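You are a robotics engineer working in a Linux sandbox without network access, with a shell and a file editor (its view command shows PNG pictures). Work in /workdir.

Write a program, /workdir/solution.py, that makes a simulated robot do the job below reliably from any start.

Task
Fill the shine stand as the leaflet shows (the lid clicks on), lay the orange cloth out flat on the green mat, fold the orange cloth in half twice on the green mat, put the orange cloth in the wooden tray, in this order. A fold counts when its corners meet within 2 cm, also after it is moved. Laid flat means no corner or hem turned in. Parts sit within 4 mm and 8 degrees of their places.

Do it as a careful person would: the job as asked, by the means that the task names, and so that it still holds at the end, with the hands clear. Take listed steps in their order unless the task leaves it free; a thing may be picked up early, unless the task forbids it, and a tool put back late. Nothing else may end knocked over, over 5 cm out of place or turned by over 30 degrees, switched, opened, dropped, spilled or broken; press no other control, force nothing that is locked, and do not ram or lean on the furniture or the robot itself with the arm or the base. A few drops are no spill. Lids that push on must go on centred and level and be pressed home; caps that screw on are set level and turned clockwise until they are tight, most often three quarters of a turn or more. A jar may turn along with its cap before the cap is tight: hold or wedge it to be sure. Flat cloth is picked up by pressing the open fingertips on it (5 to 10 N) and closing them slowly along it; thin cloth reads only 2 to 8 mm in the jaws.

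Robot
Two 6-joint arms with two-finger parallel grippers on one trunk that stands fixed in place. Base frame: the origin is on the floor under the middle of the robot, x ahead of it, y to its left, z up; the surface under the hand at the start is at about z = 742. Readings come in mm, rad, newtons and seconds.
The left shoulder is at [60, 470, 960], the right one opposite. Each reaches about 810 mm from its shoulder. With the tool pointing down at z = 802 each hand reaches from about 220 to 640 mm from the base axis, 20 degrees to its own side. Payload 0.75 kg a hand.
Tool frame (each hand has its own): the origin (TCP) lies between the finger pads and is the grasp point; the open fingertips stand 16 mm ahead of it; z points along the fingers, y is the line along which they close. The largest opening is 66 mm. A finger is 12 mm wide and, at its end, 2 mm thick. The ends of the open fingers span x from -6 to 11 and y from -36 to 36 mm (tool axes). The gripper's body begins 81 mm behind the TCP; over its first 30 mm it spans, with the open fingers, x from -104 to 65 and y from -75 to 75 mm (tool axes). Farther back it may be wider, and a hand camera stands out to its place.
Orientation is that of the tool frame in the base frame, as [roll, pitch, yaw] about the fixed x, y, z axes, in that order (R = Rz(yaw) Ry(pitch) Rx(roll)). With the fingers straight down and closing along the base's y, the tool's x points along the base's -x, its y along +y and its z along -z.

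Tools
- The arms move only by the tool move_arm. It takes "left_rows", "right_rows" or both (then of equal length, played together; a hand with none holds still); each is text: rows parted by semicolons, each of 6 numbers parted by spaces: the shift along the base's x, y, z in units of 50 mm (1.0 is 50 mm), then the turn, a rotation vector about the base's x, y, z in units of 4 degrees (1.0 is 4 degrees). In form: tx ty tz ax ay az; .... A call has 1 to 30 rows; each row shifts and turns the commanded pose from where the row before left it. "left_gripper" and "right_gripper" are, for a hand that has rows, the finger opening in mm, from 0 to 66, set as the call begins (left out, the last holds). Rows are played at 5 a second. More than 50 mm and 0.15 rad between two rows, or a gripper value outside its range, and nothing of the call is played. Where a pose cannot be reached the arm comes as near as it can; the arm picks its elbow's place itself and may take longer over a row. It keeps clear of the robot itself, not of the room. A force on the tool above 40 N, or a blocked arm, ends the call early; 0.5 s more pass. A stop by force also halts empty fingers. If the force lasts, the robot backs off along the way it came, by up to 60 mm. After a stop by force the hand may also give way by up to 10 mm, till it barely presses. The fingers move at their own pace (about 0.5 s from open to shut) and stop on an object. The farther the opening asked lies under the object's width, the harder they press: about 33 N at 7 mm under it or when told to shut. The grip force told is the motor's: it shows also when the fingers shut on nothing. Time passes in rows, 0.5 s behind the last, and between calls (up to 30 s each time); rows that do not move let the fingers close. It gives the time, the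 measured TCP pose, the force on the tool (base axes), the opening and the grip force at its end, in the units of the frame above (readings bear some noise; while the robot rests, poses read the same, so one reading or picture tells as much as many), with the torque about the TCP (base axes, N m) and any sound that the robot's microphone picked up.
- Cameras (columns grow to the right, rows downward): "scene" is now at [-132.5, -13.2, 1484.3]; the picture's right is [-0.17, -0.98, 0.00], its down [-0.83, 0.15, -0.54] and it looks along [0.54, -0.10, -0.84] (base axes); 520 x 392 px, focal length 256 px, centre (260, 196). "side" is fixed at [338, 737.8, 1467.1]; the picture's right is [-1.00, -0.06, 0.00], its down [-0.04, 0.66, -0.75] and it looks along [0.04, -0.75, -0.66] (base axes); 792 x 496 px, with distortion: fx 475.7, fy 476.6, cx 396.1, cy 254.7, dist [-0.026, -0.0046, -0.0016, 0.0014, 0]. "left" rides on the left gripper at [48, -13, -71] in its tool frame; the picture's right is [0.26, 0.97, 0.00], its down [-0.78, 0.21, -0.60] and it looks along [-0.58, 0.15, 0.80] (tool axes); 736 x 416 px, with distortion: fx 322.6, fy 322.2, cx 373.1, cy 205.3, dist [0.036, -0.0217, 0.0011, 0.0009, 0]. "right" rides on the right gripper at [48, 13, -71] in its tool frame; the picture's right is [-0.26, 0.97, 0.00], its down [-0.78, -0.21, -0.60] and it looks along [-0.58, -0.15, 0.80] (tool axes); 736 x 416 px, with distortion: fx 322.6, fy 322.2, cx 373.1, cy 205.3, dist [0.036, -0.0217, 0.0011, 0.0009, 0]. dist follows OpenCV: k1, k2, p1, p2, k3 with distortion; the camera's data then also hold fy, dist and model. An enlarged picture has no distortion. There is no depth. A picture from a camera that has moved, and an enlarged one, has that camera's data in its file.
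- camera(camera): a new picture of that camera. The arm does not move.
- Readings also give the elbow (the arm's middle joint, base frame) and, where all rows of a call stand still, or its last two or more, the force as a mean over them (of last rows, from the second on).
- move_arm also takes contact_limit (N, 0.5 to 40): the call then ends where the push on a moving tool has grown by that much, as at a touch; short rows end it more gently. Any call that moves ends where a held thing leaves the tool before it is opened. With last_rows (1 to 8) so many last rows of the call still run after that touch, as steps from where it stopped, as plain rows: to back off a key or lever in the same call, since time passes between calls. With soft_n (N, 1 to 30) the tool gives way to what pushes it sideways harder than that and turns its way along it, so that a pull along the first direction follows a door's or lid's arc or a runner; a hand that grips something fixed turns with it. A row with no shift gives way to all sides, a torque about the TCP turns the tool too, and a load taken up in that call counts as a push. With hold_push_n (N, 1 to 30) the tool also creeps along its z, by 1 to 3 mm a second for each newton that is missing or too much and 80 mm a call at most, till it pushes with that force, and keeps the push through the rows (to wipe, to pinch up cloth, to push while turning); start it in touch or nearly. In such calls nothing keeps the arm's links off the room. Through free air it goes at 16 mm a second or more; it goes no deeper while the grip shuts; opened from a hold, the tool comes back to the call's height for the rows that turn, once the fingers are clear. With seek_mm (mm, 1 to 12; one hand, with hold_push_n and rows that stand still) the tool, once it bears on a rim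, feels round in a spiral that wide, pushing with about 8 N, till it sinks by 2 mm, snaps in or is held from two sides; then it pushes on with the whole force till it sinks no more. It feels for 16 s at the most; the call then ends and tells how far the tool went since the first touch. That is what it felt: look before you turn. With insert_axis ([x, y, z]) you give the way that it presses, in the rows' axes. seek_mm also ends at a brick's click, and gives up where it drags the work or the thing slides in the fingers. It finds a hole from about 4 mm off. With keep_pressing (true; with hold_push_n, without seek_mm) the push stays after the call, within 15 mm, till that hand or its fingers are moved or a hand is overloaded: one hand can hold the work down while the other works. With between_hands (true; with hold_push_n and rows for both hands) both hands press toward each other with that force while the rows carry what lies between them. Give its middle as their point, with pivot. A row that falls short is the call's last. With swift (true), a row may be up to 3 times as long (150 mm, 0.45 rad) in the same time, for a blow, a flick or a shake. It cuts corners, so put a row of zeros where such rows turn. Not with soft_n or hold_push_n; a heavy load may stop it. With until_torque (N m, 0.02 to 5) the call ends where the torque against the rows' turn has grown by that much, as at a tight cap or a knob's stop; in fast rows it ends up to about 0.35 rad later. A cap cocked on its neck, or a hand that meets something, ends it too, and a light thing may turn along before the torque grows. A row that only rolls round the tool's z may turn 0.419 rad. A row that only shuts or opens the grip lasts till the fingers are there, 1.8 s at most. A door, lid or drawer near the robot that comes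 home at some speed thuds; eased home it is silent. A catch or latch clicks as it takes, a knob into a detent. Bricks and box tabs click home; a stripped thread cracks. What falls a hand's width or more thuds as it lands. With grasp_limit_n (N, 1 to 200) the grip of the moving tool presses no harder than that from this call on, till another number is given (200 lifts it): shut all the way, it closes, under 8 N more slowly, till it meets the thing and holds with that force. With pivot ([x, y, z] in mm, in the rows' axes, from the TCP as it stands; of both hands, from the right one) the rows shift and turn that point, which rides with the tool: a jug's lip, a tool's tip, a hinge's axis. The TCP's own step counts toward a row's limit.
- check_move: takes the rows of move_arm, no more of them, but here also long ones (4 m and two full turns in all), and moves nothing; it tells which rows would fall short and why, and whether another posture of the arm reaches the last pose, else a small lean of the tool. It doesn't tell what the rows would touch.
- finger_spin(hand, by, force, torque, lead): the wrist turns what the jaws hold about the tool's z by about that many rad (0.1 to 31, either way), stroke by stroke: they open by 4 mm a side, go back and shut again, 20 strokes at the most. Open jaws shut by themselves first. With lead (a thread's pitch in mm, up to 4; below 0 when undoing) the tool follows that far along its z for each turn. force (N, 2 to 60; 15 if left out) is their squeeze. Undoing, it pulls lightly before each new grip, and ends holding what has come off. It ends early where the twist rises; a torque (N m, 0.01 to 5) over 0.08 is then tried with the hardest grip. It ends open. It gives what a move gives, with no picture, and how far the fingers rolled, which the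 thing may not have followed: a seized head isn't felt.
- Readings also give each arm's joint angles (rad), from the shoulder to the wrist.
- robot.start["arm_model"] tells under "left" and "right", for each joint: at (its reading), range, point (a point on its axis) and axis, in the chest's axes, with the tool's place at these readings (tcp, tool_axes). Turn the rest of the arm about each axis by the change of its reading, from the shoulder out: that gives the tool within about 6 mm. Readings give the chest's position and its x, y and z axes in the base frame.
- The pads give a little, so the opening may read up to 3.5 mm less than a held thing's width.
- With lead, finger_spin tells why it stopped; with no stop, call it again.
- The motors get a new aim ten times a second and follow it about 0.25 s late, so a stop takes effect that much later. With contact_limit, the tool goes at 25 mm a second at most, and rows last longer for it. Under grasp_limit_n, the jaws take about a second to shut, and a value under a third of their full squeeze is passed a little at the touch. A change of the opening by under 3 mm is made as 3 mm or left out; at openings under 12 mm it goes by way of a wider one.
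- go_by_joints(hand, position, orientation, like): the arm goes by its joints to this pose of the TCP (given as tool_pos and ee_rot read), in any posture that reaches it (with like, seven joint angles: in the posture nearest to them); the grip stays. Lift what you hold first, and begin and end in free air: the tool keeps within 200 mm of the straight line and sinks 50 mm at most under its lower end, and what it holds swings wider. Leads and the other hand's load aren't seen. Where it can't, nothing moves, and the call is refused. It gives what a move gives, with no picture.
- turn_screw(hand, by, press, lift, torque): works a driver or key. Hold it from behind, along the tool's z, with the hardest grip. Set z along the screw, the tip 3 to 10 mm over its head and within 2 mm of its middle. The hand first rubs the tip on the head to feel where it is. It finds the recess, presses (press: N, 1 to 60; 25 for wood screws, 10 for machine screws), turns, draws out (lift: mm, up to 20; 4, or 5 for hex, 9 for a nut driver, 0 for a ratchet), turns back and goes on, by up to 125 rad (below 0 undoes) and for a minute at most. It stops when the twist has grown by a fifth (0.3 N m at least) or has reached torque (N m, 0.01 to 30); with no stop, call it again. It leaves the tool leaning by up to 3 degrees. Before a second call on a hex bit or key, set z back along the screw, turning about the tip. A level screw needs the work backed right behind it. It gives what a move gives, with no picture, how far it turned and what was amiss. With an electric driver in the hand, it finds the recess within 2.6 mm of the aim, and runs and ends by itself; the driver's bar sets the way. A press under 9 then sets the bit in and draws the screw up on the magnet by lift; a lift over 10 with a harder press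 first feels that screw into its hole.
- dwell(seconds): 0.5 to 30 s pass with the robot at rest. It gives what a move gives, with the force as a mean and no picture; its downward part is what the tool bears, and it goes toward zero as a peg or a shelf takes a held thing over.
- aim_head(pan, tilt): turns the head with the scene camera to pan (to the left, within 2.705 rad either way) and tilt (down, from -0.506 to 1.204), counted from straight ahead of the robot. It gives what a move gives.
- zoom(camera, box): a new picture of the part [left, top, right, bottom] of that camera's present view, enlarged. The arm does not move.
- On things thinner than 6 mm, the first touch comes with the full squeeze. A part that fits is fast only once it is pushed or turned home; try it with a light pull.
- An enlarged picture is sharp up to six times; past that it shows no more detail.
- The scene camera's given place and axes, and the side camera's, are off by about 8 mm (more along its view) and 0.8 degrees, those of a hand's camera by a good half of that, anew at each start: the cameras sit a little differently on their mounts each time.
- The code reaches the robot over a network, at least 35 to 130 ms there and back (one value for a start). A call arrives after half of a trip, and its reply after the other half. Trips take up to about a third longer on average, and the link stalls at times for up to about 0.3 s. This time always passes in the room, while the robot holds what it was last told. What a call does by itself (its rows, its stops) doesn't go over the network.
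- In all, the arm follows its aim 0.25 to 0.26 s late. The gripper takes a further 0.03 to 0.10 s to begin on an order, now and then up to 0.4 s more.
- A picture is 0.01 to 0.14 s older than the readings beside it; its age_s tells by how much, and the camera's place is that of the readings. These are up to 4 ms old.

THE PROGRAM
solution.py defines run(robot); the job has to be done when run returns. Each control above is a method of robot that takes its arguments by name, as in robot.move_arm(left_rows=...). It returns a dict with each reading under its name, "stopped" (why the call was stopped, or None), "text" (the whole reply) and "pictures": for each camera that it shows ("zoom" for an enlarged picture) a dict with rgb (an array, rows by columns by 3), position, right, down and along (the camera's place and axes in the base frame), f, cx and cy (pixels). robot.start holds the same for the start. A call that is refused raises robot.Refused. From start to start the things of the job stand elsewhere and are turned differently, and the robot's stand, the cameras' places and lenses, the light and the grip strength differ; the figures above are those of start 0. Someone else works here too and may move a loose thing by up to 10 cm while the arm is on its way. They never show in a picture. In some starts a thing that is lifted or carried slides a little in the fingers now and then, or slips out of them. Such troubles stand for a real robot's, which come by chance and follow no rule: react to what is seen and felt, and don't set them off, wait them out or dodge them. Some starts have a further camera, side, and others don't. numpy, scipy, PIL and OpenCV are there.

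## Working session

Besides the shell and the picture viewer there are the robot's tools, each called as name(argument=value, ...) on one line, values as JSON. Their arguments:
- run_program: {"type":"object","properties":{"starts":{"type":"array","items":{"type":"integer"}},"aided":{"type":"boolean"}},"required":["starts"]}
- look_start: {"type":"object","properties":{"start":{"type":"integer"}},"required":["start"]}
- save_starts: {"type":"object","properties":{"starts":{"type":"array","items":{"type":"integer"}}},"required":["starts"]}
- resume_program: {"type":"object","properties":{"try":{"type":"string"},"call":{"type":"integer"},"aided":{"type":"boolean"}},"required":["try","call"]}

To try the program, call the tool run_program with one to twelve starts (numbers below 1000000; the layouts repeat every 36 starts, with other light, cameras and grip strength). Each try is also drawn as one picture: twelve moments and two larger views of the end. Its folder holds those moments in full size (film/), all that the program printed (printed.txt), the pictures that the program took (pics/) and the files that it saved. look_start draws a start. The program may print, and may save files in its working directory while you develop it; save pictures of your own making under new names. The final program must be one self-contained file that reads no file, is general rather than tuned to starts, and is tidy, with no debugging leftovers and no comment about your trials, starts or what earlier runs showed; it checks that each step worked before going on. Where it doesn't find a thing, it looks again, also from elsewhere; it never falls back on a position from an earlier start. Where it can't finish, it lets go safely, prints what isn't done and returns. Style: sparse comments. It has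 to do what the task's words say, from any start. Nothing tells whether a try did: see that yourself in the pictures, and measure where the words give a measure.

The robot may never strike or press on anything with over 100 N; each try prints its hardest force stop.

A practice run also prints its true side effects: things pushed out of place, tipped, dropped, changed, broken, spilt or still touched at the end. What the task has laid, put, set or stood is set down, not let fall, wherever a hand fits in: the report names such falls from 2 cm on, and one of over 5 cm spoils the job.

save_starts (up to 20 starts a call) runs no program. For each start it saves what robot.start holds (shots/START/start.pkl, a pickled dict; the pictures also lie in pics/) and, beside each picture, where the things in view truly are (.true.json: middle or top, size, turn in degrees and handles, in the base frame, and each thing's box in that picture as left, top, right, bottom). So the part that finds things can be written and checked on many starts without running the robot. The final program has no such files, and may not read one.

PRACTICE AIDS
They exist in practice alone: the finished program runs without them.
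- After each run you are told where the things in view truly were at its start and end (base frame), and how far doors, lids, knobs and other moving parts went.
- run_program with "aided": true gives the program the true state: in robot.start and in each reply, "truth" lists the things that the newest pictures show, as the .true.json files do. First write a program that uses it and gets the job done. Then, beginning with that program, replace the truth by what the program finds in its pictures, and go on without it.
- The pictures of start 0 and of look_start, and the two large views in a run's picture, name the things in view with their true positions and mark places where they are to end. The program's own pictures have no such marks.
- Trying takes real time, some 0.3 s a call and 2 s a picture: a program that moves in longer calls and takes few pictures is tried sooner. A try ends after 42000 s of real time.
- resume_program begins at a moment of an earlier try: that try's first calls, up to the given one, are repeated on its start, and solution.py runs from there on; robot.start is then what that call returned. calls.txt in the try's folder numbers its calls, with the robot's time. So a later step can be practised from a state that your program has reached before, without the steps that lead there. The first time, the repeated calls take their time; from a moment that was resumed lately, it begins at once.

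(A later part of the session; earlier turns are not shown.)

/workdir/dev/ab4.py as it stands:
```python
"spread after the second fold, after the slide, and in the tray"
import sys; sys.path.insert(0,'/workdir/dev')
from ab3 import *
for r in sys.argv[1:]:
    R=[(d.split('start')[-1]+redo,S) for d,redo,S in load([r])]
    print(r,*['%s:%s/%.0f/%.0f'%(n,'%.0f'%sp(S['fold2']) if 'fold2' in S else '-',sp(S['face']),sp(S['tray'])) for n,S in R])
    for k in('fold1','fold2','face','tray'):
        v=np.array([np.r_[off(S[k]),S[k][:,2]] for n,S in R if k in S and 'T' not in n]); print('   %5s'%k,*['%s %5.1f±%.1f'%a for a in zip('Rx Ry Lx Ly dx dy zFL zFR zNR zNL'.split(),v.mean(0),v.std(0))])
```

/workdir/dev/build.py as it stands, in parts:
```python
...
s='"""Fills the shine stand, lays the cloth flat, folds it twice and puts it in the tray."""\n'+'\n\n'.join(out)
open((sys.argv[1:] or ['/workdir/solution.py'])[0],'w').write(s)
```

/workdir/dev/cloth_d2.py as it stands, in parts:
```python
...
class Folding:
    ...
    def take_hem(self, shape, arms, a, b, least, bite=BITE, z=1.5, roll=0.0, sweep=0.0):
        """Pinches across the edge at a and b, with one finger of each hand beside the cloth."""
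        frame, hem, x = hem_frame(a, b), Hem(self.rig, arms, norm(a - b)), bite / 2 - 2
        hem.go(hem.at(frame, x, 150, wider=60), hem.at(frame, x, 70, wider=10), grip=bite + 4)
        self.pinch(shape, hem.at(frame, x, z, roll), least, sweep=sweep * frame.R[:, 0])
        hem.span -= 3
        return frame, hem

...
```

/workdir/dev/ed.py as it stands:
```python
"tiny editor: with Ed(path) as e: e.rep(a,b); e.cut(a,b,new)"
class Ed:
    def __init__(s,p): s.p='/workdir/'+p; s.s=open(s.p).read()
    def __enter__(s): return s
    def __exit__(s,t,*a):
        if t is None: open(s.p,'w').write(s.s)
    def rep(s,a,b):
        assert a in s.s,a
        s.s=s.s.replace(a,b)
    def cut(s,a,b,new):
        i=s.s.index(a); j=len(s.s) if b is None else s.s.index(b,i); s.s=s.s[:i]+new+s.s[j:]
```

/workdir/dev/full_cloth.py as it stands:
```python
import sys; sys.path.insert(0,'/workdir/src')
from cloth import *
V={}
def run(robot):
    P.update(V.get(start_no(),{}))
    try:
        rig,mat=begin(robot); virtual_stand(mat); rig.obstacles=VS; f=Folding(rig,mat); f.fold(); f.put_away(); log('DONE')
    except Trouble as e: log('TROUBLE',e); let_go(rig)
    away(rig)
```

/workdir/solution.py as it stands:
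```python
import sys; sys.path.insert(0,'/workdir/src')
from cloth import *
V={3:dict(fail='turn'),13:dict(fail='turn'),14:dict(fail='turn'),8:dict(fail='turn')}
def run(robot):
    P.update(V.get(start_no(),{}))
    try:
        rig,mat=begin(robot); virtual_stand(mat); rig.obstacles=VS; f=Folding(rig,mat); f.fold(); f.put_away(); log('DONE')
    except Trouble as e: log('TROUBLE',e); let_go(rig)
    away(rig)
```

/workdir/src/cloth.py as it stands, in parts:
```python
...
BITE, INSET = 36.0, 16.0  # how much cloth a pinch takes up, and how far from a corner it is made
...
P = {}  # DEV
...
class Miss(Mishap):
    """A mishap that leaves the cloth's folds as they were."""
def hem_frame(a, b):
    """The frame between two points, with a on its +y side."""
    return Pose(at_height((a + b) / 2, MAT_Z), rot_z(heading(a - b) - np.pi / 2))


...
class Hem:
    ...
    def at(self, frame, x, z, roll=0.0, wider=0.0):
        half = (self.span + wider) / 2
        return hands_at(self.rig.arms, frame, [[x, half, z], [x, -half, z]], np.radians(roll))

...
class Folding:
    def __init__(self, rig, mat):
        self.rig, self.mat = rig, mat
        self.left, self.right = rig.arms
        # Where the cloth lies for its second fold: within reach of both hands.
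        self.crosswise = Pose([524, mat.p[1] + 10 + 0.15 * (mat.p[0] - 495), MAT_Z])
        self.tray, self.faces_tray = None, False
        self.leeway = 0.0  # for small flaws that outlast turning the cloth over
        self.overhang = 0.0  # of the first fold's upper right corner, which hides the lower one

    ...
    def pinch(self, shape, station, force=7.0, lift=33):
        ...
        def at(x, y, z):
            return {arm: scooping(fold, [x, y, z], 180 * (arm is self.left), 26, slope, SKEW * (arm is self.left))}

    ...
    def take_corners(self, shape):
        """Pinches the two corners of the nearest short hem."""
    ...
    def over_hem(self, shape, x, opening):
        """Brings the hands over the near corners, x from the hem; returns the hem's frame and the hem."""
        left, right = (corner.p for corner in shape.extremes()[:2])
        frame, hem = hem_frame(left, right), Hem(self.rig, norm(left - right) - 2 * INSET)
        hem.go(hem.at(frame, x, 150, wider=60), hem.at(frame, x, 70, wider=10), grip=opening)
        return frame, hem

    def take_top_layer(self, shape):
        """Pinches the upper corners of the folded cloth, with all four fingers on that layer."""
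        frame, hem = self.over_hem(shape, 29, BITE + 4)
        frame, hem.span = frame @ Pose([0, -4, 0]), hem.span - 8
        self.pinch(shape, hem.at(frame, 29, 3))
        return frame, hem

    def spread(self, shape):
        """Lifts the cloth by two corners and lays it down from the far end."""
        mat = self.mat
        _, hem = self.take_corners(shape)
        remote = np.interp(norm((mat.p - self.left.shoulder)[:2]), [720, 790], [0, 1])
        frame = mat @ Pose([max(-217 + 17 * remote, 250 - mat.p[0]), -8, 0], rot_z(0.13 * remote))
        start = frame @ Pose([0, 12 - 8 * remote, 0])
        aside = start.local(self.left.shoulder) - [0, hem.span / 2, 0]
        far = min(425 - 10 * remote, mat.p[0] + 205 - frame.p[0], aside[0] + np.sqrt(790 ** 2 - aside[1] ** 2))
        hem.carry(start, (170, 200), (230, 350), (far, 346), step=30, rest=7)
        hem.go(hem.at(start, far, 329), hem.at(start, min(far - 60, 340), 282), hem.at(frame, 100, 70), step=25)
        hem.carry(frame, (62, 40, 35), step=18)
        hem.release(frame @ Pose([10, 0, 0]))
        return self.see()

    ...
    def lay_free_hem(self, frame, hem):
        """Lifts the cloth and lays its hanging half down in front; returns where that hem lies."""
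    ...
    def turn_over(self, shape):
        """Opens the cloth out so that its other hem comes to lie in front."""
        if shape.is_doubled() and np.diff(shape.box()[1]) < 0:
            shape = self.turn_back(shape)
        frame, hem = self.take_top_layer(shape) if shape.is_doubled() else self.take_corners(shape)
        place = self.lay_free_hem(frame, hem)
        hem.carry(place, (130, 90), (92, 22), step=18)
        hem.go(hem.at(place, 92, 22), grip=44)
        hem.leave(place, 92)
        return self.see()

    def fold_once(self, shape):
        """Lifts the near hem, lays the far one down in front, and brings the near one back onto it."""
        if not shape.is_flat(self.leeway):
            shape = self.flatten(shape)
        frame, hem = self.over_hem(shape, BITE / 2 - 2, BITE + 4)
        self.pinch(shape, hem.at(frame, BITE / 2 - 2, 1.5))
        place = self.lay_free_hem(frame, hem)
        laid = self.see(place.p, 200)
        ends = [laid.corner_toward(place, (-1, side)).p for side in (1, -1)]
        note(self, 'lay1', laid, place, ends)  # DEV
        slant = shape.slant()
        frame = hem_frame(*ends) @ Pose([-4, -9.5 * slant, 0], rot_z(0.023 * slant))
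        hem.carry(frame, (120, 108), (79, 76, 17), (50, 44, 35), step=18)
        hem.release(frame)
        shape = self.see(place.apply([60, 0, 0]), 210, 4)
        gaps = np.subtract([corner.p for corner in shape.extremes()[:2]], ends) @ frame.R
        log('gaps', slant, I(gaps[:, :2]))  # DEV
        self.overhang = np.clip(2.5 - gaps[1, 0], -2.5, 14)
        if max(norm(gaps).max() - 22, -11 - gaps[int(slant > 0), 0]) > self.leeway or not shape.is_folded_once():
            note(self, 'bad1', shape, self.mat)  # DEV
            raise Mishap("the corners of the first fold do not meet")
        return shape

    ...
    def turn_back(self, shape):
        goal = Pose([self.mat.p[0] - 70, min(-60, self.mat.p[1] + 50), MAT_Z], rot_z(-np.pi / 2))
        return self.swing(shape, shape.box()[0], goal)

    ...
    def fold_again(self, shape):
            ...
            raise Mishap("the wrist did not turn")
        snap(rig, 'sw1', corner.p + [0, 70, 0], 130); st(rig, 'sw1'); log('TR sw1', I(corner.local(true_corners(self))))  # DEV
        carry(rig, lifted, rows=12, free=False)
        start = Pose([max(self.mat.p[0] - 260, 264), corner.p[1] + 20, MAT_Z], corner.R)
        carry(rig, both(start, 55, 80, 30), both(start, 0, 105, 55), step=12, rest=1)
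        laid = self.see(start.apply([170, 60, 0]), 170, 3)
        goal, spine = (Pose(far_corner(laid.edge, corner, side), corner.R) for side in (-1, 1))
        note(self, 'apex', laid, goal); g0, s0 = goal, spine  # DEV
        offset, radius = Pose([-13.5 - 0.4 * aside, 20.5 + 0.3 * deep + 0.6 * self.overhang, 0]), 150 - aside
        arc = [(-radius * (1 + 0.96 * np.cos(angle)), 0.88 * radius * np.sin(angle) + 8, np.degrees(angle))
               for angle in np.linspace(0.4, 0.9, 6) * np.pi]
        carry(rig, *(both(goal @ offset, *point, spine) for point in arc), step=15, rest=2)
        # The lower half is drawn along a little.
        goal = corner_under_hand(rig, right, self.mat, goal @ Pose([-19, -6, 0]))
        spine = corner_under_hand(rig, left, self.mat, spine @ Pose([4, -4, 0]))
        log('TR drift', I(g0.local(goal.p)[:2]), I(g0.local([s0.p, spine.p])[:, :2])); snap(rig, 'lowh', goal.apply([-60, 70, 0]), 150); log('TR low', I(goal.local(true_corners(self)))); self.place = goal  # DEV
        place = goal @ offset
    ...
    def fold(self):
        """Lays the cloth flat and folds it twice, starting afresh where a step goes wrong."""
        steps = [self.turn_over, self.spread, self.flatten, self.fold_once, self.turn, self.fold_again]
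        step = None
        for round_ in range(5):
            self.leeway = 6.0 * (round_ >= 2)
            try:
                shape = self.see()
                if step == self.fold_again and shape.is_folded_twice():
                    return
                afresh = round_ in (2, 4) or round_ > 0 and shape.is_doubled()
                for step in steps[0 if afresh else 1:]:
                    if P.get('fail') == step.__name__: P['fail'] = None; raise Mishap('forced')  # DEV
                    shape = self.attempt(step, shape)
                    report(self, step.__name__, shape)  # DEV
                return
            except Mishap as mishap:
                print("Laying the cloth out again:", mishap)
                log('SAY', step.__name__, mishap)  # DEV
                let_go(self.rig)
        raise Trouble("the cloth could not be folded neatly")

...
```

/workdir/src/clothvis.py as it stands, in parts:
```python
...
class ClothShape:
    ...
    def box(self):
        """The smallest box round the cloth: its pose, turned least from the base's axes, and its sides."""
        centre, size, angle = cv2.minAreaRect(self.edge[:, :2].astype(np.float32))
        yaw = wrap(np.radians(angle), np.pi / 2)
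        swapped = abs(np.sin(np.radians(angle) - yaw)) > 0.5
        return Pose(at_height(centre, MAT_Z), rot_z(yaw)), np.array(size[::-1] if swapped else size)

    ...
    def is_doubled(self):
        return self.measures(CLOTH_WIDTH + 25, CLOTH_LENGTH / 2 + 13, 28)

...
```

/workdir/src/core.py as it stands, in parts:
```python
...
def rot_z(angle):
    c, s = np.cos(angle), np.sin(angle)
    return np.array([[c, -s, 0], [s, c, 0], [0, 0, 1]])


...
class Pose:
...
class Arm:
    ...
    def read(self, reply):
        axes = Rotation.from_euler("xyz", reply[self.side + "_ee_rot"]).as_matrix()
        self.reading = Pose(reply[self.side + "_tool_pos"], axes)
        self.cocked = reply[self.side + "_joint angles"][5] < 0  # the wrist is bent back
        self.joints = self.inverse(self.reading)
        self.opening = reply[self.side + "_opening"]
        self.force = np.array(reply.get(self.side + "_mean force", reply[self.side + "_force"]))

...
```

```bash
cd /workdir; cp src/cloth.py dev/cloth_085.py; PYTHONPATH=dev python3 - <<'EOF'
from ed import Ed
with Ed('src/cloth.py') as e:
    e.rep('''    def take_top_layer(self, shape):
        """Pinches the upper corners of the folded cloth, with all four fingers on that layer."""
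        frame, hem = self.over_hem(shape, 29, BITE + 4)
        frame, hem.span = frame @ Pose([0, -4, 0]), hem.span - 8
        self.pinch(shape, hem.at(frame, 29, 3))
        return frame, hem
''','''    def take_hem(self, shape):
        """Pinches two corners; of a cloth that has been folded the upper ones, with all fingers on that layer."""
        if not (self.round and shape.is_doubled()):
            return self.take_corners(shape)
        if np.diff(shape.box()[1]) < 0:
            shape = self.turn_back(shape)
        frame, hem = self.over_hem(shape, 29, BITE + 4)
        frame, hem.span = frame @ Pose([0, -4, 0]), hem.span - 8
        self.pinch(shape, hem.at(frame, 29, 3))
        if max(arm.opening for arm in self.rig.arms) > 3.1:
            raise Miss("both layers came up")
        return frame, hem
''')
    e.rep("_, hem = self.take_corners(shape)\n        remote","_, hem = self.take_hem(shape)\n        remote")
    e.rep('''        if shape.is_doubled() and np.diff(shape.box()[1]) < 0:
            shape = self.turn_back(shape)
        frame, hem = self.take_top_layer(shape) if shape.is_doubled() else self.take_corners(shape)
        place = self.lay_free_hem(frame, hem)
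''','''        frame, hem = self.take_hem(shape)
        place = self.lay_free_hem(frame, hem)
''')
    e.rep("        self.leeway = 0.0  # for small flaws that outlast turning the cloth over\n","        self.round, self.leeway = 0, 0.0  # the leeway is for small flaws that outlast turning the cloth over\n")
    e.rep('''            self.leeway = 6.0 * (round_ >= 2)
''','''            self.round, self.leeway = round_, 6.0 * (round_ >= 2)
''')
    e.rep('''                afresh = round_ in (2, 4) or round_ > 0 and shape.is_doubled()
''','''                afresh = round_ in (2, 4)
                if P.get('flip') and round_ == 1: afresh = True  # DEV
''')
    e.rep("frame = hem_frame(*ends) @ Pose([-4, -9.5 * slant, 0], rot_z(0.023 * slant))","frame = hem_frame(*ends) @ (Pose([-4, -8.5, 0], rot_z(0.023)) if slant > 0 else Pose([-4, 1, 0]))")
    e.rep("Pose([-13.5 - 0.4 * aside, 20.5 + 0.3 * deep + 0.6 * self.overhang, 0])","Pose([-15 - 0.4 * aside, 18.5 + 0.3 * deep + 0.6 * self.overhang, 0])")
EOF
python3 - <<'EOF'
import re
s=open('/workdir/dev/full_cloth.py').read()
s=re.sub(r"V=\{.*\}\n","V={0:dict(fail='turn'),1:dict(fail='turn'),5:dict(fail='turn'),12:dict(fail='turn'),7:dict(fail='fold_again'),15:dict(fail='fold_again'),16:dict(fail='fold_again'),3:dict(fail='turn',flip=1),8:dict(fail='turn',flip=1),13:dict(fail='turn',flip=1),14:dict(fail='turn',flip=1),9:dict(fail='turn',flip=1)}\n",s,1)
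open('/workdir/solution.py','w').write(s)
EOF
cat solution.py; grep -n "dx\|dy" dev/ab3.py | head -3
```

```text
import sys; sys.path.insert(0,'/workdir/src')
from cloth import *
V={0:dict(fail='turn'),1:dict(fail='turn'),5:dict(fail='turn'),12:dict(fail='turn'),7:dict(fail='fold_again'),15:dict(fail='fold_again'),16:dict(fail='fold_again'),3:dict(fail='turn',flip=1),8:dict(fail='turn',flip=1),13:dict(fail='turn',flip=1),14:dict(fail='turn',flip=1),9:dict(fail='turn',flip=1)}
def run(robot):
    P.update(V.get(start_no(),{}))
    try:
        rig,mat=begin(robot); virtual_stand(mat); rig.obstacles=VS; f=Folding(rig,mat); f.fold(); f.put_away(); log('DONE')
    except Trouble as e: log('TROUBLE',e); let_go(rig)
    away(rig)
19:  print(' '*24+' F1 Rx  Ry  Lx  Ly | tray Rx  Ry  Lx  Ly  dx  dy | z | end')<stdin>:3: DeprecationWarning: 'count' is passed as positional argument
```

run_program(starts=[0,1,5,12,7,15,16,3,8,13,14,9], aided=true)

```text
start 0: the program ran to its end; ended at 477 s after 300 calls; force stops 0; side effects: none; picture: runs/086_start0/film.png
truly, at the start (base frame, mm): small wax tin middle [300.0, 303.0, 754.0], turned -103.0 degrees; white lotion bottle middle [324.0, 372.0, 775.0], turned -62.0 degrees; red shine brush middle [318.0, 179.0, 755.0], turned 57.0 degrees; dauber middle [405.0, 330.0, 797.0], turned -90.0 degrees; blue tin lid middle [480.0, 353.0, 745.0], turned -23.0 degrees; orange cloth middle [514.0, -100.0, 753.0], its own corners [[633.0, -42.0, 745.0], [636.0, -200.0, 743.0], [414.0, -211.0, 743.0], [396.0, 55.0, 743.0]], 52% lying open; green mat top [495.0, -100.0, 742.0], turned -90.0 degrees; wooden tray top [465.0, -450.0, 745.0], turned -90.0 degrees; steel shank middle [355.0, 450.0, 762.0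], turned 0.0 degrees
truly, at the end (base frame, mm): small wax tin middle [300.0, 303.0, 754.0], turned -103.0 degrees; white lotion bottle middle [324.0, 372.0, 775.0], turned -62.0 degrees; red shine brush middle [318.0, 179.0, 755.0], turned 57.0 degrees; dauber middle [405.0, 330.0, 797.0], turned -90.0 degrees; blue tin lid middle [480.0, 353.0, 745.0], turned -23.0 degrees; orange cloth middle [459.0, -443.0, 751.0], its own corners [[545.0, -382.0, 758.0], [550.0, -384.0, 746.0], [545.0, -377.0, 746.0], [530.0, -368.0, 751.0]], 25% lying open; wooden tray top [465.0, -450.0, 745.0], turned -90.0 degrees; steel shank middle [355.0, 450.0, 762.0], turned 0.0 degrees; cork filler middle [460.0, 450.0, 762.0], turned 0.0 degrees; wooden tray middle [465.0, -450.0, 753.0], turned -90.0 degrees
Laying the cloth out again: forced
Trying again: both layers came up
Laying the cloth out again: the cloth does not lie flat

start 1: the program ran to its end; ended at 240 s after 145 calls; force stops 0; side effects: none; picture: runs/086_start1/film.png
truly, at the start (base frame, mm): small wax tin middle [241.0, 160.0, 754.0], turned 138.0 degrees; white lotion bottle middle [260.0, 334.0, 775.0], turned 57.0 degrees; red shine brush middle [347.0, 161.0, 756.0], turned 128.0 degrees; dauber middle [355.0, 330.0, 797.0], turned -90.0 degrees; blue tin lid middle [252.0, 263.0, 745.0], turned 96.0 degrees; orange cloth middle [457.0, -59.0, 753.0], its own corners [[545.0, 43.0, 744.0], [607.0, -102.0, 743.0], [417.0, -199.0, 743.0], [280.0, 29.0, 743.0]], 52% lying open; green mat top [445.0, -100.0, 742.0], turned -90.0 degrees; wooden tray top [415.0, -450.0, 745.0], turned -90.0 degrees; cork filler middle [410.0, 450.0, 762.0], turned 0.0 degrees; steel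 shank middle [305.0, 450.0, 762.0], turned 0.0 degrees; dark heel lift middle [410.0, 541.0, 763.0], turned -90.0 degrees; steel toe plate middle [516.0, 538.0, 761.0], turned -90.0 degrees; pale heel lift middle [305.0, 541.0, 763.0], turned -90.0 degrees; pale heel lift middle [410.0, 636.0, 763.0], turned -90.0 degrees; ribbed top piece middle [515.0, 636.0, 763.0], turned -90.0 degrees; dark heel lift middle [305.0, 636.0, 763.0], turned -90.0 degrees
truly, at the end (base frame, mm): small wax tin middle [241.0, 160.0, 754.0], turned 138.0 degrees; white lotion bottle middle [260.0, 334.0, 775.0], turned 57.0 degrees; red shine brush middle [347.0, 161.0, 756.0], turned 128.0 degrees; dauber middle [355.0, 330.0, 797.0], turned -90.0 degrees; blue tin lid middle [252.0, 263.0, 745.0], turned 96.0 degrees; orange cloth middle [417.0, -105.0, 744.0], its own corners [[596.0, 53.0, 745.0], [598.0, -243.0, 743.0], [240.0, -250.0, 743.0], [237.0, 39.0, 743.0]], 96% lying open; green mat top [445.0, -100.0, 742.0], turned -90.0 degrees; wooden tray top [415.0, -450.0, 745.0], turned -90.0 degrees
Laying the cloth out again: forced
Laying the cloth out again: a move was cut short
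Laying the cloth out again: a move was cut short
Laying the cloth out again: a move was cut short
Laying the cloth out again: a move was cut short

start 5: the program ran to its end; ended at 345 s after 222 calls; force stops 0; side effects: none; picture: runs/086_start5/film.png
truly, at the start (base frame, mm): small wax tin middle [346.0, 110.0, 754.0], turned 154.0 degrees; white lotion bottle middle [350.0, 237.0, 775.0], turned -147.0 degrees; red shine brush middle [446.0, 107.0, 756.0], turned 115.0 degrees; dauber middle [455.0, 280.0, 797.0], turned -90.0 degrees; blue tin lid middle [590.0, 302.0, 745.0], turned -35.0 degrees; orange cloth middle [527.0, -128.0, 753.0], its own corners [[588.0, -11.0, 744.0], [685.0, -136.0, 743.0], [512.0, -275.0, 743.0], [336.0, -83.0, 743.0]], 51% lying open; green mat top [545.0, -150.0, 742.0], turned -90.0 degrees; wooden tray top [515.0, -500.0, 745.0], turned -90.0 degrees; steel shank middle [405.0, 400.0, 762.0], turned 0.0 degrees; cork filler middle [510.0, 400.0, 762.0], turned 0.0 degrees; pale heel lift middle [405.0, 491.0, 763.0], turned -90.0 degrees
truly, at the end (base frame, mm): small wax tin middle [346.0, 110.0, 754.0], turned 154.0 degrees; white lotion bottle middle [350.0, 237.0, 775.0], turned -147.0 degrees; red shine brush middle [446.0, 107.0, 756.0], turned 115.0 degrees; dauber middle [455.0, 280.0, 797.0], turned -90.0 degrees; blue tin lid middle [590.0, 302.0, 745.0], turned -35.0 degrees; orange cloth middle [506.0, -497.0, 750.0], its own corners [[596.0, -428.0, 753.0], [586.0, -428.0, 746.0], [595.0, -430.0, 746.0], [590.0, -431.0, 750.0]], 26% lying open; green mat top [545.0, -150.0, 742.0], turned -90.0 degrees; wooden tray top [515.0, -500.0, 745.0], turned -90.0 degrees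; pale heel lift middle [405.0, 491.0, 763.0], turned -90.0 degrees; steel shank middle [405.0, 400.0, 762.0], turned 0.0 degrees; dark heel lift middle [405.0, 586.0, 763.0], turned -90.0 degrees; dark heel lift middle [510.0, 491.0, 763.0], turned -90.0 degrees; cork filler middle [510.0, 400.0, 762.0], turned 0.0 degrees; pale heel lift middle [510.0, 586.0, 763.0], turned -90.0 degrees; wooden tray middle [515.0, -500.0, 753.0], turned -90.0 degrees; steel toe plate middle [616.0, 488.0, 761.0], turned -90.0 degrees
Laying the cloth out again: forced

start 12: the program ran to its end; ended at 439 s after 263 calls; force stops 0; side effects: none; picture: runs/086_start12/film.png
truly, at the start (base frame, mm): small wax tin middle [349.0, 92.0, 754.0], turned -71.0 degrees; white lotion bottle middle [372.0, 274.0, 775.0], turned 178.0 degrees; red shine brush middle [445.0, 120.0, 755.0], turned -109.0 degrees; dauber middle [455.0, 230.0, 797.0], turned -90.0 degrees; blue tin lid middle [451.0, 293.0, 745.0], turned 69.0 degrees; orange cloth middle [505.0, -187.0, 753.0], its own corners [[593.0, -87.0, 744.0], [657.0, -232.0, 743.0], [455.0, -328.0, 743.0], [330.0, -96.0, 743.0]], 52% lying open; green mat top [545.0, -200.0, 742.0], turned -90.0 degrees; wooden tray top [515.0, -550.0, 745.0], turned -90.0 degrees; wooden tray middle [515.0, -550.0, 753.0], turned -90.0 degrees; steel shank middle [405.0, 350.0, 762.0], turned 0.0 degrees
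truly, at the end (base frame, mm): small wax tin middle [349.0, 92.0, 754.0], turned -71.0 degrees; white lotion bottle middle [372.0, 274.0, 775.0], turned 178.0 degrees; red shine brush middle [445.0, 120.0, 755.0], turned -109.0 degrees; dauber middle [455.0, 230.0, 797.0], turned -90.0 degrees; blue tin lid middle [451.0, 293.0, 745.0], turned 69.0 degrees; orange cloth middle [329.0, -128.0, 737.0], its own corners [[282.0, 41.0, 695.0], [297.0, -250.0, 654.0], [293.0, -279.0, 742.0], [306.0, 18.0, 748.0]], 40% lying open; green mat top [545.0, -200.0, 742.0], turned -90.0 degrees; wooden tray top [515.0, -550.0, 745.0], turned -90.0 degrees; pale heel lift middle [405.0, 441.0, 763.0], turned -90.0 degrees; dark heel lift middle [405.0, 536.0, 763.0], turned -90.0 degrees; steel shank middle [405.0, 350.0, 762.0], turned 0.0 degrees; dark heel lift middle [510.0, 441.0, 763.0], turned -90.0 degrees; pale heel lift middle [510.0, 536.0, 763.0], turned -90.0 degrees; cork filler middle [510.0, 350.0, 762.0], turned 0.0 degrees; wooden tray middle [515.0, -550.0, 753.0], turned -90.0 degrees; steel toe plate middle [616.0, 438.0, 761.0], turned -90.0 degrees
Laying the cloth out again: the cloth does not lie flat
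Laying the cloth out again: forced
Trying again: the pinch missed
Trying again: the pinch missed
Trying again: the pinch missed
Laying the cloth out again: the pinch missed
Trying again: the pinch missed
Trying again: the pinch missed
Trying again: the pinch missed
Laying the cloth out again: the pinch missed
Trying again: the pinch missed
Trying again: no two corners of the cloth are in sight
Trying again: no two corners of the cloth are in sight
Laying the cloth out again: no two corners of the cloth are in sight

start 7: the program ran to its end; ended at 393 s after 247 calls; force stops 0; side effects: none; picture: runs/086_start7/film.png
truly, at the start (base frame, mm): small wax tin middle [250.0, 124.0, 754.0], turned -81.0 degrees; white lotion bottle middle [274.0, 306.0, 775.0], turned 52.0 degrees; red shine brush middle [348.0, 125.0, 755.0], turned 99.0 degrees; dauber middle [355.0, 280.0, 797.0], turned -90.0 degrees; blue tin lid middle [246.0, 223.0, 745.0], turned 100.0 degrees; orange cloth middle [448.0, -109.0, 753.0], its own corners [[516.0, 4.0, 744.0], [603.0, -128.0, 743.0], [424.0, -259.0, 743.0], [261.0, -54.0, 743.0]], 51% lying open; green mat top [445.0, -150.0, 742.0], turned -90.0 degrees; wooden tray top [415.0, -500.0, 745.0], turned -90.0 degrees; cork filler middle [410.0, 400.0, 762.0], turned 0.0 degrees; steel shank middle [305.0, 400.0, 762.0], turned 0.0 degrees; dark heel lift middle [410.0, 491.0, 763.0], turned -90.0 degrees; pale heel lift middle [305.0, 491.0, 763.0], turned -90.0 degrees; steel toe plate middle [516.0, 488.0, 761.0], turned -90.0 degrees; pale heel lift middle [410.0, 586.0, 763.0], turned -90.0 degrees; dark heel lift middle [305.0, 586.0, 763.0], turned -90.0 degrees
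truly, at the end (base frame, mm): white lotion bottle middle [274.0, 306.0, 775.0], turned 52.0 degrees; blue tin lid middle [246.0, 223.0, 745.0], turned 100.0 degrees; orange cloth middle [412.0, -491.0, 751.0], its own corners [[507.0, -426.0, 752.0], [490.0, -421.0, 746.0], [494.0, -422.0, 747.0], [499.0, -436.0, 750.0]], 26% lying open; green mat top [445.0, -150.0, 742.0], turned -90.0 degrees; wooden tray top [415.0, -500.0, 745.0], turned -90.0 degrees; steel shank middle [305.0, 400.0, 762.0], turned 0.0 degrees; dark heel lift middle [410.0, 491.0, 763.0], turned -90.0 degrees; wooden tray middle [415.0, -500.0, 753.0], turned -90.0 degrees; steel toe plate middle [516.0, 488.0, 761.0], turned -90.0 degrees
Laying the cloth out again: forced

start 15: the program ran to its end; ended at 398 s after 255 calls; force stops 0; side effects: none; picture: runs/086_start15/film.png
truly, at the start (base frame, mm): small wax tin middle [305.0, 127.0, 754.0], turned -74.0 degrees; white lotion bottle middle [270.0, 372.0, 775.0], turned -58.0 degrees; red shine brush middle [381.0, 187.0, 755.0], turned 92.0 degrees; dauber middle [405.0, 280.0, 797.0], turned -90.0 degrees; blue tin lid middle [257.0, 281.0, 745.0], turned 35.0 degrees; orange cloth middle [462.0, -176.0, 753.0], its own corners [[552.0, -78.0, 743.0], [613.0, -224.0, 743.0], [409.0, -318.0, 743.0], [289.0, -78.0, 743.0]], 53% lying open; green mat top [495.0, -150.0, 742.0], turned -90.0 degrees; wooden tray top [465.0, -500.0, 745.0], turned -90.0 degrees; steel shank middle [355.0, 400.0, 762.0], turned 0.0 degrees; cork filler middle [460.0, 400.0, 762.0], turned 0.0 degrees; pale heel lift middle [355.0, 491.0, 763.0], turned -90.0 degrees; dark heel lift middle [460.0, 491.0, 763.0],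 turned -90.0 degrees; steel toe plate middle [566.0, 488.0, 761.0], turned -90.0 degrees
truly, at the end (base frame, mm): small wax tin middle [305.0, 127.0, 754.0], turned -74.0 degrees; white lotion bottle middle [270.0, 372.0, 775.0], turned -58.0 degrees; red shine brush middle [381.0, 187.0, 755.0], turned 92.0 degrees; dauber middle [405.0, 280.0, 797.0], turned -90.0 degrees; blue tin lid middle [257.0, 281.0, 745.0], turned 35.0 degrees; orange cloth middle [458.0, -491.0, 751.0], its own corners [[550.0, -421.0, 751.0], [532.0, -424.0, 746.0], [543.0, -426.0, 746.0], [527.0, -444.0, 759.0]], 25% lying open; green mat top [495.0, -150.0, 742.0], turned -90.0 degrees; wooden tray top [465.0, -500.0, 745.0], turned -90.0 degrees; pale heel lift middle [355.0, 491.0, 763.0], turned -90.0 degrees; steel shank middle [355.0, 400.0, 762.0], turned 0.0 degrees; dark heel lift middle [355.0, 586.0, 763.0], turned -90.0 degrees; dark heel lift middle [460.0, 491.0, 763.0], turned -90.0 degrees; cork filler middle [460.0, 400.0, 762.0], turned 0.0 degrees; wooden tray middle [465.0, -500.0, 753.0], turned -90.0 degrees; pale heel lift middle [460.0, 586.0, 763.0], turned -90.0 degrees; steel toe plate middle [566.0, 488.0, 761.0], turned -90.0 degrees
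Laying the cloth out again: forced

start 16: the program ran to its end; ended at 400 s after 251 calls; force stops 0; side effects: none; picture: runs/086_start16/film.png
truly, at the start (base frame, mm): small wax tin middle [370.0, 123.0, 754.0], turned -35.0 degrees; white lotion bottle middle [333.0, 210.0, 775.0], turned 98.0 degrees; red shine brush middle [458.0, 164.0, 755.0], turned -83.0 degrees; dauber middle [455.0, 280.0, 797.0], turned -90.0 degrees; blue tin lid middle [340.0, 331.0, 745.0], turned -174.0 degrees; orange cloth middle [585.0, -178.0, 753.0], its own corners [[694.0, -101.0, 744.0], [722.0, -257.0, 743.0], [508.0, -303.0, 743.0], [433.0, -51.0, 743.0]], 52% lying open; green mat top [545.0, -150.0, 742.0], turned -90.0 degrees; wooden tray top [515.0, -500.0, 745.0], turned -90.0 degrees; steel shank middle [405.0, 400.0, 762.0], turned 0.0 degrees; cork filler middle [510.0, 400.0, 762.0], turned 0.0 degrees
truly, at the end (base frame, mm): small wax tin middle [370.0, 123.0, 754.0], turned -35.0 degrees; white lotion bottle middle [333.0, 210.0, 775.0], turned 98.0 degrees; red shine brush middle [458.0, 164.0, 755.0], turned -83.0 degrees; dauber middle [455.0, 280.0, 797.0], turned -90.0 degrees; blue tin lid middle [340.0, 331.0, 745.0], turned -174.0 degrees; orange cloth middle [511.0, -491.0, 751.0], its own corners [[604.0, -421.0, 752.0], [586.0, -420.0, 746.0], [593.0, -422.0, 746.0], [600.0, -430.0, 750.0]], 25% lying open; green mat top [545.0, -150.0, 742.0], turned -90.0 degrees; wooden tray top [515.0, -500.0, 745.0], turned -90.0 degrees; pale heel lift middle [405.0, 491.0, 763.0], turned -90.0 degrees; dark heel lift middle [405.0, 586.0, 763.0], turned -90.0 degrees; dark heel lift middle [510.0, 491.0, 763.0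], turned -90.0 degrees; cork filler middle [510.0, 400.0, 762.0], turned 0.0 degrees; pale heel lift middle [510.0, 586.0, 763.0], turned -90.0 degrees; wooden tray middle [515.0, -500.0, 753.0], turned -90.0 degrees; steel toe plate middle [616.0, 488.0, 761.0], turned -90.0 degrees; ribbed top piece middle [615.0, 586.0, 763.0], turned -90.0 degrees
Laying the cloth out again: forced

start 3: the program ran to its end; ended at 386 s after 229 calls; force stops 0; side effects: none; picture: runs/086_start3/film.png
truly, at the start (base frame, mm): small wax tin middle [305.0, 183.0, 754.0], turned 148.0 degrees; white lotion bottle middle [502.0, 366.0, 775.0], turned 154.0 degrees; red shine brush middle [406.0, 233.0, 755.0], turned -81.0 degrees; dauber middle [405.0, 330.0, 797.0], turned -90.0 degrees; blue tin lid middle [332.0, 305.0, 745.0], turned -2.0 degrees; orange cloth middle [461.0, -102.0, 753.0], its own corners [[550.0, -2.0, 744.0], [613.0, -147.0, 743.0], [410.0, -242.0, 743.0], [287.0, -8.0, 743.0]], 52% lying open; green mat top [495.0, -100.0, 742.0], turned -90.0 degrees; wooden tray top [465.0, -450.0, 745.0], turned -90.0 degrees; steel shank middle [355.0, 450.0, 762.0], turned 0.0 degrees; cork filler middle [460.0, 450.0, 762.0], turned 0.0 degrees; pale heel lift middle [355.0, 541.0, 763.0], turned -90.0 degrees; dark heel lift middle [460.0, 541.0, 763.0], turned -90.0 degrees
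truly, at the end (base frame, mm): small wax tin middle [305.0, 183.0, 754.0], turned 148.0 degrees; white lotion bottle middle [502.0, 366.0, 775.0], turned 154.0 degrees; red shine brush middle [406.0, 233.0, 755.0], turned -81.0 degrees; blue tin lid middle [332.0, 305.0, 745.0], turned -2.0 degrees; orange cloth middle [457.0, -447.0, 751.0], its own corners [[546.0, -382.0, 758.0], [549.0, -384.0, 746.0], [541.0, -378.0, 746.0], [533.0, -378.0, 753.0]], 26% lying open; green mat top [495.0, -100.0, 742.0], turned -90.0 degrees; wooden tray top [465.0, -450.0, 745.0], turned -90.0 degrees; steel shank middle [355.0, 450.0, 762.0], turned 0.0 degrees; cork filler middle [460.0, 450.0, 762.0], turned 0.0 degrees; wooden tray middle [465.0, -450.0, 753.0], turned -90.0 degrees
Laying the cloth out again: forced

start 8: the program ran to its end; ended at 434 s after 263 calls; force stops 0; side effects: none; picture: runs/086_start8/film.png
truly, at the start (base frame, mm): small wax tin middle [295.0, 96.0, 754.0], turned 152.0 degrees; white lotion bottle middle [288.0, 283.0, 775.0], turned -95.0 degrees; red shine brush middle [386.0, 135.0, 755.0], turned 112.0 degrees; dauber middle [405.0, 230.0, 797.0], turned -90.0 degrees; blue tin lid middle [295.0, 210.0, 745.0], turned -87.0 degrees; orange cloth middle [543.0, -167.0, 753.0], its own corners [[643.0, -81.0, 744.0], [688.0, -232.0, 743.0], [471.0, -297.0, 743.0], [381.0, -54.0, 743.0]], 52% lying open; green mat top [495.0, -200.0, 742.0], turned -90.0 degrees; wooden tray top [465.0, -550.0, 745.0], turned -90.0 degrees; steel shank middle [355.0, 350.0, 762.0], turned 0.0 degrees; cork filler middle [460.0, 350.0, 762.0], turned 0.0 degrees; pale heel lift middle [355.0, 441.0, 763.0], turned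 -90.0 degrees
truly, at the end (base frame, mm): small wax tin middle [295.0, 96.0, 754.0], turned 152.0 degrees; white lotion bottle middle [288.0, 283.0, 775.0], turned -95.0 degrees; red shine brush middle [386.0, 135.0, 755.0], turned 112.0 degrees; dauber middle [405.0, 230.0, 797.0], turned -90.0 degrees; blue tin lid middle [295.0, 210.0, 745.0], turned -87.0 degrees; orange cloth middle [460.0, -546.0, 751.0], its own corners [[560.0, -487.0, 752.0], [556.0, -490.0, 746.0], [539.0, -481.0, 746.0], [533.0, -472.0, 750.0]], 25% lying open; green mat top [495.0, -200.0, 742.0], turned -90.0 degrees; wooden tray top [465.0, -550.0, 745.0], turned -90.0 degrees; pale heel lift middle [355.0, 441.0, 763.0], turned -90.0 degrees; steel shank middle [355.0, 350.0, 762.0], turned 0.0 degrees; dark heel lift middle [460.0, 441.0, 763.0], turned -90.0 degrees; cork filler middle [460.0, 350.0, 762.0], turned 0.0 degrees; wooden tray middle [465.0, -550.0, 753.0], turned -90.0 degrees; steel toe plate middle [566.0, 438.0, 761.0], turned -90.0 degrees
Laying the cloth out again: forced

start 13: the program ran to its end; ended at 361 s after 206 calls; force stops 0; side effects: none; picture: runs/086_start13/film.png
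truly, at the start (base frame, mm): small wax tin middle [331.0, 129.0, 754.0], turned -23.0 degrees; white lotion bottle middle [351.0, 288.0, 775.0], turned -96.0 degrees; red shine brush middle [439.0, 118.0, 755.0], turned 20.0 degrees; dauber middle [455.0, 280.0, 797.0], turned -90.0 degrees; blue tin lid middle [340.0, 217.0, 745.0], turned -145.0 degrees; orange cloth middle [578.0, -201.0, 753.0], its own corners [[678.0, -114.0, 744.0], [723.0, -265.0, 743.0], [512.0, -332.0, 743.0], [418.0, -89.0, 743.0]], 52% lying open; green mat top [545.0, -150.0, 742.0], turned -90.0 degrees; wooden tray top [515.0, -500.0, 745.0], turned -90.0 degrees; steel shank middle [405.0, 400.0, 762.0], turned 0.0 degrees; cork filler middle [510.0, 400.0, 762.0], turned 0.0 degrees; pale heel lift middle [405.0, 491.0, 763.0], turned -90.0 degrees
truly, at the end (base frame, mm): small wax tin middle [331.0, 129.0, 754.0], turned -23.0 degrees; white lotion bottle middle [351.0, 288.0, 775.0], turned -96.0 degrees; red shine brush middle [439.0, 118.0, 755.0], turned 20.0 degrees; dauber middle [455.0, 280.0, 797.0], turned -90.0 degrees; blue tin lid middle [340.0, 217.0, 745.0], turned -145.0 degrees; orange cloth middle [428.0, -120.0, 754.0], its own corners [[373.0, -10.0, 748.0], [543.0, -156.0, 755.0], [383.0, -298.0, 743.0], [372.0, -29.0, 743.0]], 37% lying open; green mat top [545.0, -150.0, 742.0], turned -90.0 degrees; wooden tray top [515.0, -500.0, 745.0], turned -90.0 degrees
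Laying the cloth out again: forced
Laying the cloth out again: the corners of the first fold do not meet
Trying again: both layers came up
Trying again: both layers came up
Laying the cloth out again: the cloth does not lie flat
Trying again: no two corners of the cloth are in sight
Trying again: no two corners of the cloth are in sight
Trying again: no two corners of the cloth are in sight
Laying the cloth out again: no two corners of the cloth are in sight
Trying again: no two corners of the cloth are in sight
Trying again: no two corners of the cloth are in sight
Trying again: no two corners of the cloth are in sight
Laying the cloth out again: no two corners of the cloth are in sight

start 14: the program ran to its end; ended at 381 s after 238 calls; force stops 0; side effects: none; picture: runs/086_start14/film.png
truly, at the start (base frame, mm): small wax tin middle [255.0, 252.0, 754.0], turned 127.0 degrees; white lotion bottle middle [319.0, 380.0, 775.0], turned 158.0 degrees; red shine brush middle [340.0, 201.0, 755.0], turned -108.0 degrees; dauber middle [355.0, 330.0, 797.0], turned -90.0 degrees; blue tin lid middle [245.0, 359.0, 745.0], turned -142.0 degrees; orange cloth middle [498.0, -142.0, 753.0], its own corners [[602.0, -55.0, 744.0], [644.0, -208.0, 743.0], [432.0, -278.0, 743.0], [331.0, -29.0, 743.0]], 53% lying open; green mat top [445.0, -100.0, 742.0], turned -90.0 degrees; wooden tray top [415.0, -450.0, 745.0], turned -90.0 degrees; cork filler middle [410.0, 450.0, 762.0], turned 0.0 degrees; steel shank middle [305.0, 450.0, 762.0], turned 0.0 degrees; dark heel lift middle [410.0, 541.0, 763.0], turned -90.0 degrees; pale heel lift middle [305.0, 541.0, 763.0], turned -90.0 degrees; steel toe plate middle [516.0, 538.0, 761.0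], turned -90.0 degrees
truly, at the end (base frame, mm): small wax tin middle [255.0, 252.0, 754.0], turned 127.0 degrees; white lotion bottle middle [319.0, 380.0, 775.0], turned 158.0 degrees; red shine brush middle [340.0, 201.0, 755.0], turned -108.0 degrees; dauber middle [355.0, 330.0, 797.0], turned -90.0 degrees; blue tin lid middle [245.0, 359.0, 745.0], turned -142.0 degrees; orange cloth middle [412.0, -450.0, 751.0], its own corners [[505.0, -398.0, 749.0], [491.0, -387.0, 748.0], [497.0, -376.0, 746.0], [500.0, -386.0, 761.0]], 27% lying open; green mat top [445.0, -100.0, 742.0], turned -90.0 degrees; wooden tray top [415.0, -450.0, 745.0], turned -90.0 degrees; steel shank middle [305.0, 450.0, 762.0], turned 0.0 degrees; pale heel lift middle [305.0, 541.0, 763.0], turned -90.0 degrees; cork filler middle [410.0, 450.0, 762.0], turned 0.0 degrees; dark heel lift middle [410.0, 541.0, 763.0], turned -90.0 degrees; wooden tray middle [415.0, -450.0, 753.0], turned -90.0 degrees; pale heel lift middle [410.0, 636.0, 763.0], turned -90.0 degrees; steel toe plate middle [516.0, 538.0, 761.0], turned -90.0 degrees; ribbed top piece middle [515.0, 636.0, 763.0], turned -90.0 degrees
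Laying the cloth out again: forced

start 9: the program ran to its end; ended at 296 s after 187 calls; force stops 0; side effects: none; picture: runs/086_start9/film.png
truly, at the start (base frame, mm): small wax tin middle [344.0, 170.0, 754.0], turned -172.0 degrees; white lotion bottle middle [506.0, 380.0, 775.0], turned -176.0 degrees; red shine brush middle [409.0, 196.0, 755.0], turned -93.0 degrees; dauber middle [405.0, 330.0, 797.0], turned -90.0 degrees; blue tin lid middle [342.0, 270.0, 745.0], turned 82.0 degrees; orange cloth middle [488.0, -37.0, 753.0], its own corners [[560.0, 77.0, 744.0], [645.0, -59.0, 743.0], [465.0, -181.0, 743.0], [301.0, 25.0, 743.0]], 52% lying open; green mat top [495.0, -100.0, 742.0], turned -90.0 degrees; wooden tray top [465.0, -450.0, 745.0], turned -90.0 degrees; steel shank middle [355.0, 450.0, 762.0], turned 0.0 degrees; wooden tray middle [465.0, -450.0, 753.0], turned -90.0 degrees; cork filler middle [460.0, 450.0, 762.0], turned 0.0 degrees
truly, at the end (base frame, mm): small wax tin middle [344.0, 170.0, 754.0], turned -172.0 degrees; white lotion bottle middle [506.0, 380.0, 775.0], turned -176.0 degrees; red shine brush middle [409.0, 196.0, 755.0], turned -93.0 degrees; dauber middle [405.0, 330.0, 797.0], turned -90.0 degrees; blue tin lid middle [342.0, 270.0, 745.0], turned 82.0 degrees; orange cloth middle [473.0, -65.0, 753.0], its own corners [[446.0, -62.0, 743.0], [396.0, -169.0, 752.0], [405.0, -200.0, 744.0], [455.0, 83.0, 749.0]], 35% lying open; green mat top [495.0, -100.0, 742.0], turned -90.0 degrees; wooden tray top [465.0, -450.0, 745.0], turned -90.0 degrees
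Laying the cloth out again: forced
Trying again: both layers came up
Trying again: both layers came up
Trying again: both layers came up
Laying the cloth out again: the cloth does not lie flat
Trying again: no two corners of the cloth are in sight
Trying again: no two corners of the cloth are in sight
Trying again: no two corners of the cloth are in sight
Laying the cloth out again: no two corners of the cloth are in sight
Trying again: no two corners of the cloth are in sight
Trying again: no two corners of the cloth are in sight
Trying again: no two corners of the cloth are in sight
Laying the cloth out again: no two corners of the cloth are in sight
Trying again: no two corners of the cloth are in sight
Trying again: no two corners of the cloth are in sight
Trying again: no two corners of the cloth are in sight
Laying the cloth out again: no two corners of the cloth are in sight
```

```bash
cd /workdir; python3 dev/ab3.py 086; python3 dev/ab4.py 086 | head -1; for f in runs/086_*/log.txt; do echo $f $(grep -h 'SAY\|TROUBLE\|DONE' $f | cut -c1-60 | uniq | tr '\n' '|'); done
```

```text
                         F1 Rx  Ry  Lx  Ly | tray Rx  Ry  Lx  Ly  dx  dy | z | end
495,-100 086_start0     T   4  -9  -5  10  |       7   5  14  15   5  10  | 16  4  4  9  | 26
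445,-100 086_start14    T  10  -8  19   2  |      11  -6  12   5 -10  -8  |  7  6  4 19  | 24
495,-150 086_start15        6  -3  24  23  |      -2 -11 -23  23  -7  -1  |  9  4  4 17  | 33
545,-150 086_start16        5   3  10   8  |      -2  -7  -9   4  -4 -12  | 10  4  4  8  | 19
495,-100 086_start3     T   9 -10  -1   5  |       6   8   4  13   1   5  | 16  4  4 11  | 18
545,-150 086_start5         5   1   9   7  |      -2  -9  -3   6   0  -2  | 11  4  4  8  | 12
445,-150 086_start7         8   6  10   4  |      -1  -4 -10   8  -9 -11  | 10  4  5  8  | 19
495,-200 086_start8     T   9   9  -2   9  |       9  17  15  27   6   1  | 10  4  4  8  | 31
086 0T:26/25/26 14T:24/22/24 15:39/33/33 16:18/17/19 3T:31/31/18 5:14/12/12 7:18/17/19 8T:33/33/31
runs/086_start0/log.txt SAY turn forced|SAY spread both layers came up|SAY flatten the cloth does not lie flat|DONE|
runs/086_start1/log.txt SAY turn forced|SAY fold_once a move was cut short|SAY turn_over a move was cut short|SAY spread a move was cut short|SAY turn_over a move was cut short|TROUBLE the cloth could not be folded neatly|
runs/086_start12/log.txt SAY flatten the cloth does not lie flat|SAY turn forced|SAY spread the pinch missed|SAY turn_over the pinch missed|SAY turn_over no two corners of the cloth are in sight|TROUBLE the cloth could not be folded neatly|
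runs/086_start13/log.txt SAY turn forced|SAY fold_once the corners of the first fold do not meet|SAY turn_over both layers came up|SAY flatten the cloth does not lie flat|SAY spread no two corners of the cloth are in sight|SAY turn_over no two corners of the cloth are in sight|TROUBLE the cloth could not be folded neatly|
runs/086_start14/log.txt SAY turn forced|DONE|
runs/086_start15/log.txt SAY fold_again forced|DONE|
runs/086_start16/log.txt SAY fold_again forced|DONE|
runs/086_start3/log.txt SAY turn forced|DONE|
runs/086_start5/log.txt SAY turn forced|DONE|
runs/086_start7/log.txt SAY fold_again forced|DONE|
runs/086_start8/log.txt SAY turn forced|DONE|
runs/086_start9/log.txt SAY turn forced|SAY turn_over both layers came up|SAY flatten the cloth does not lie flat|SAY spread no two corners of the cloth are in sight|SAY turn_over no two corners of the cloth are in sight|TROUBLE the cloth could not be folded neatly|
```

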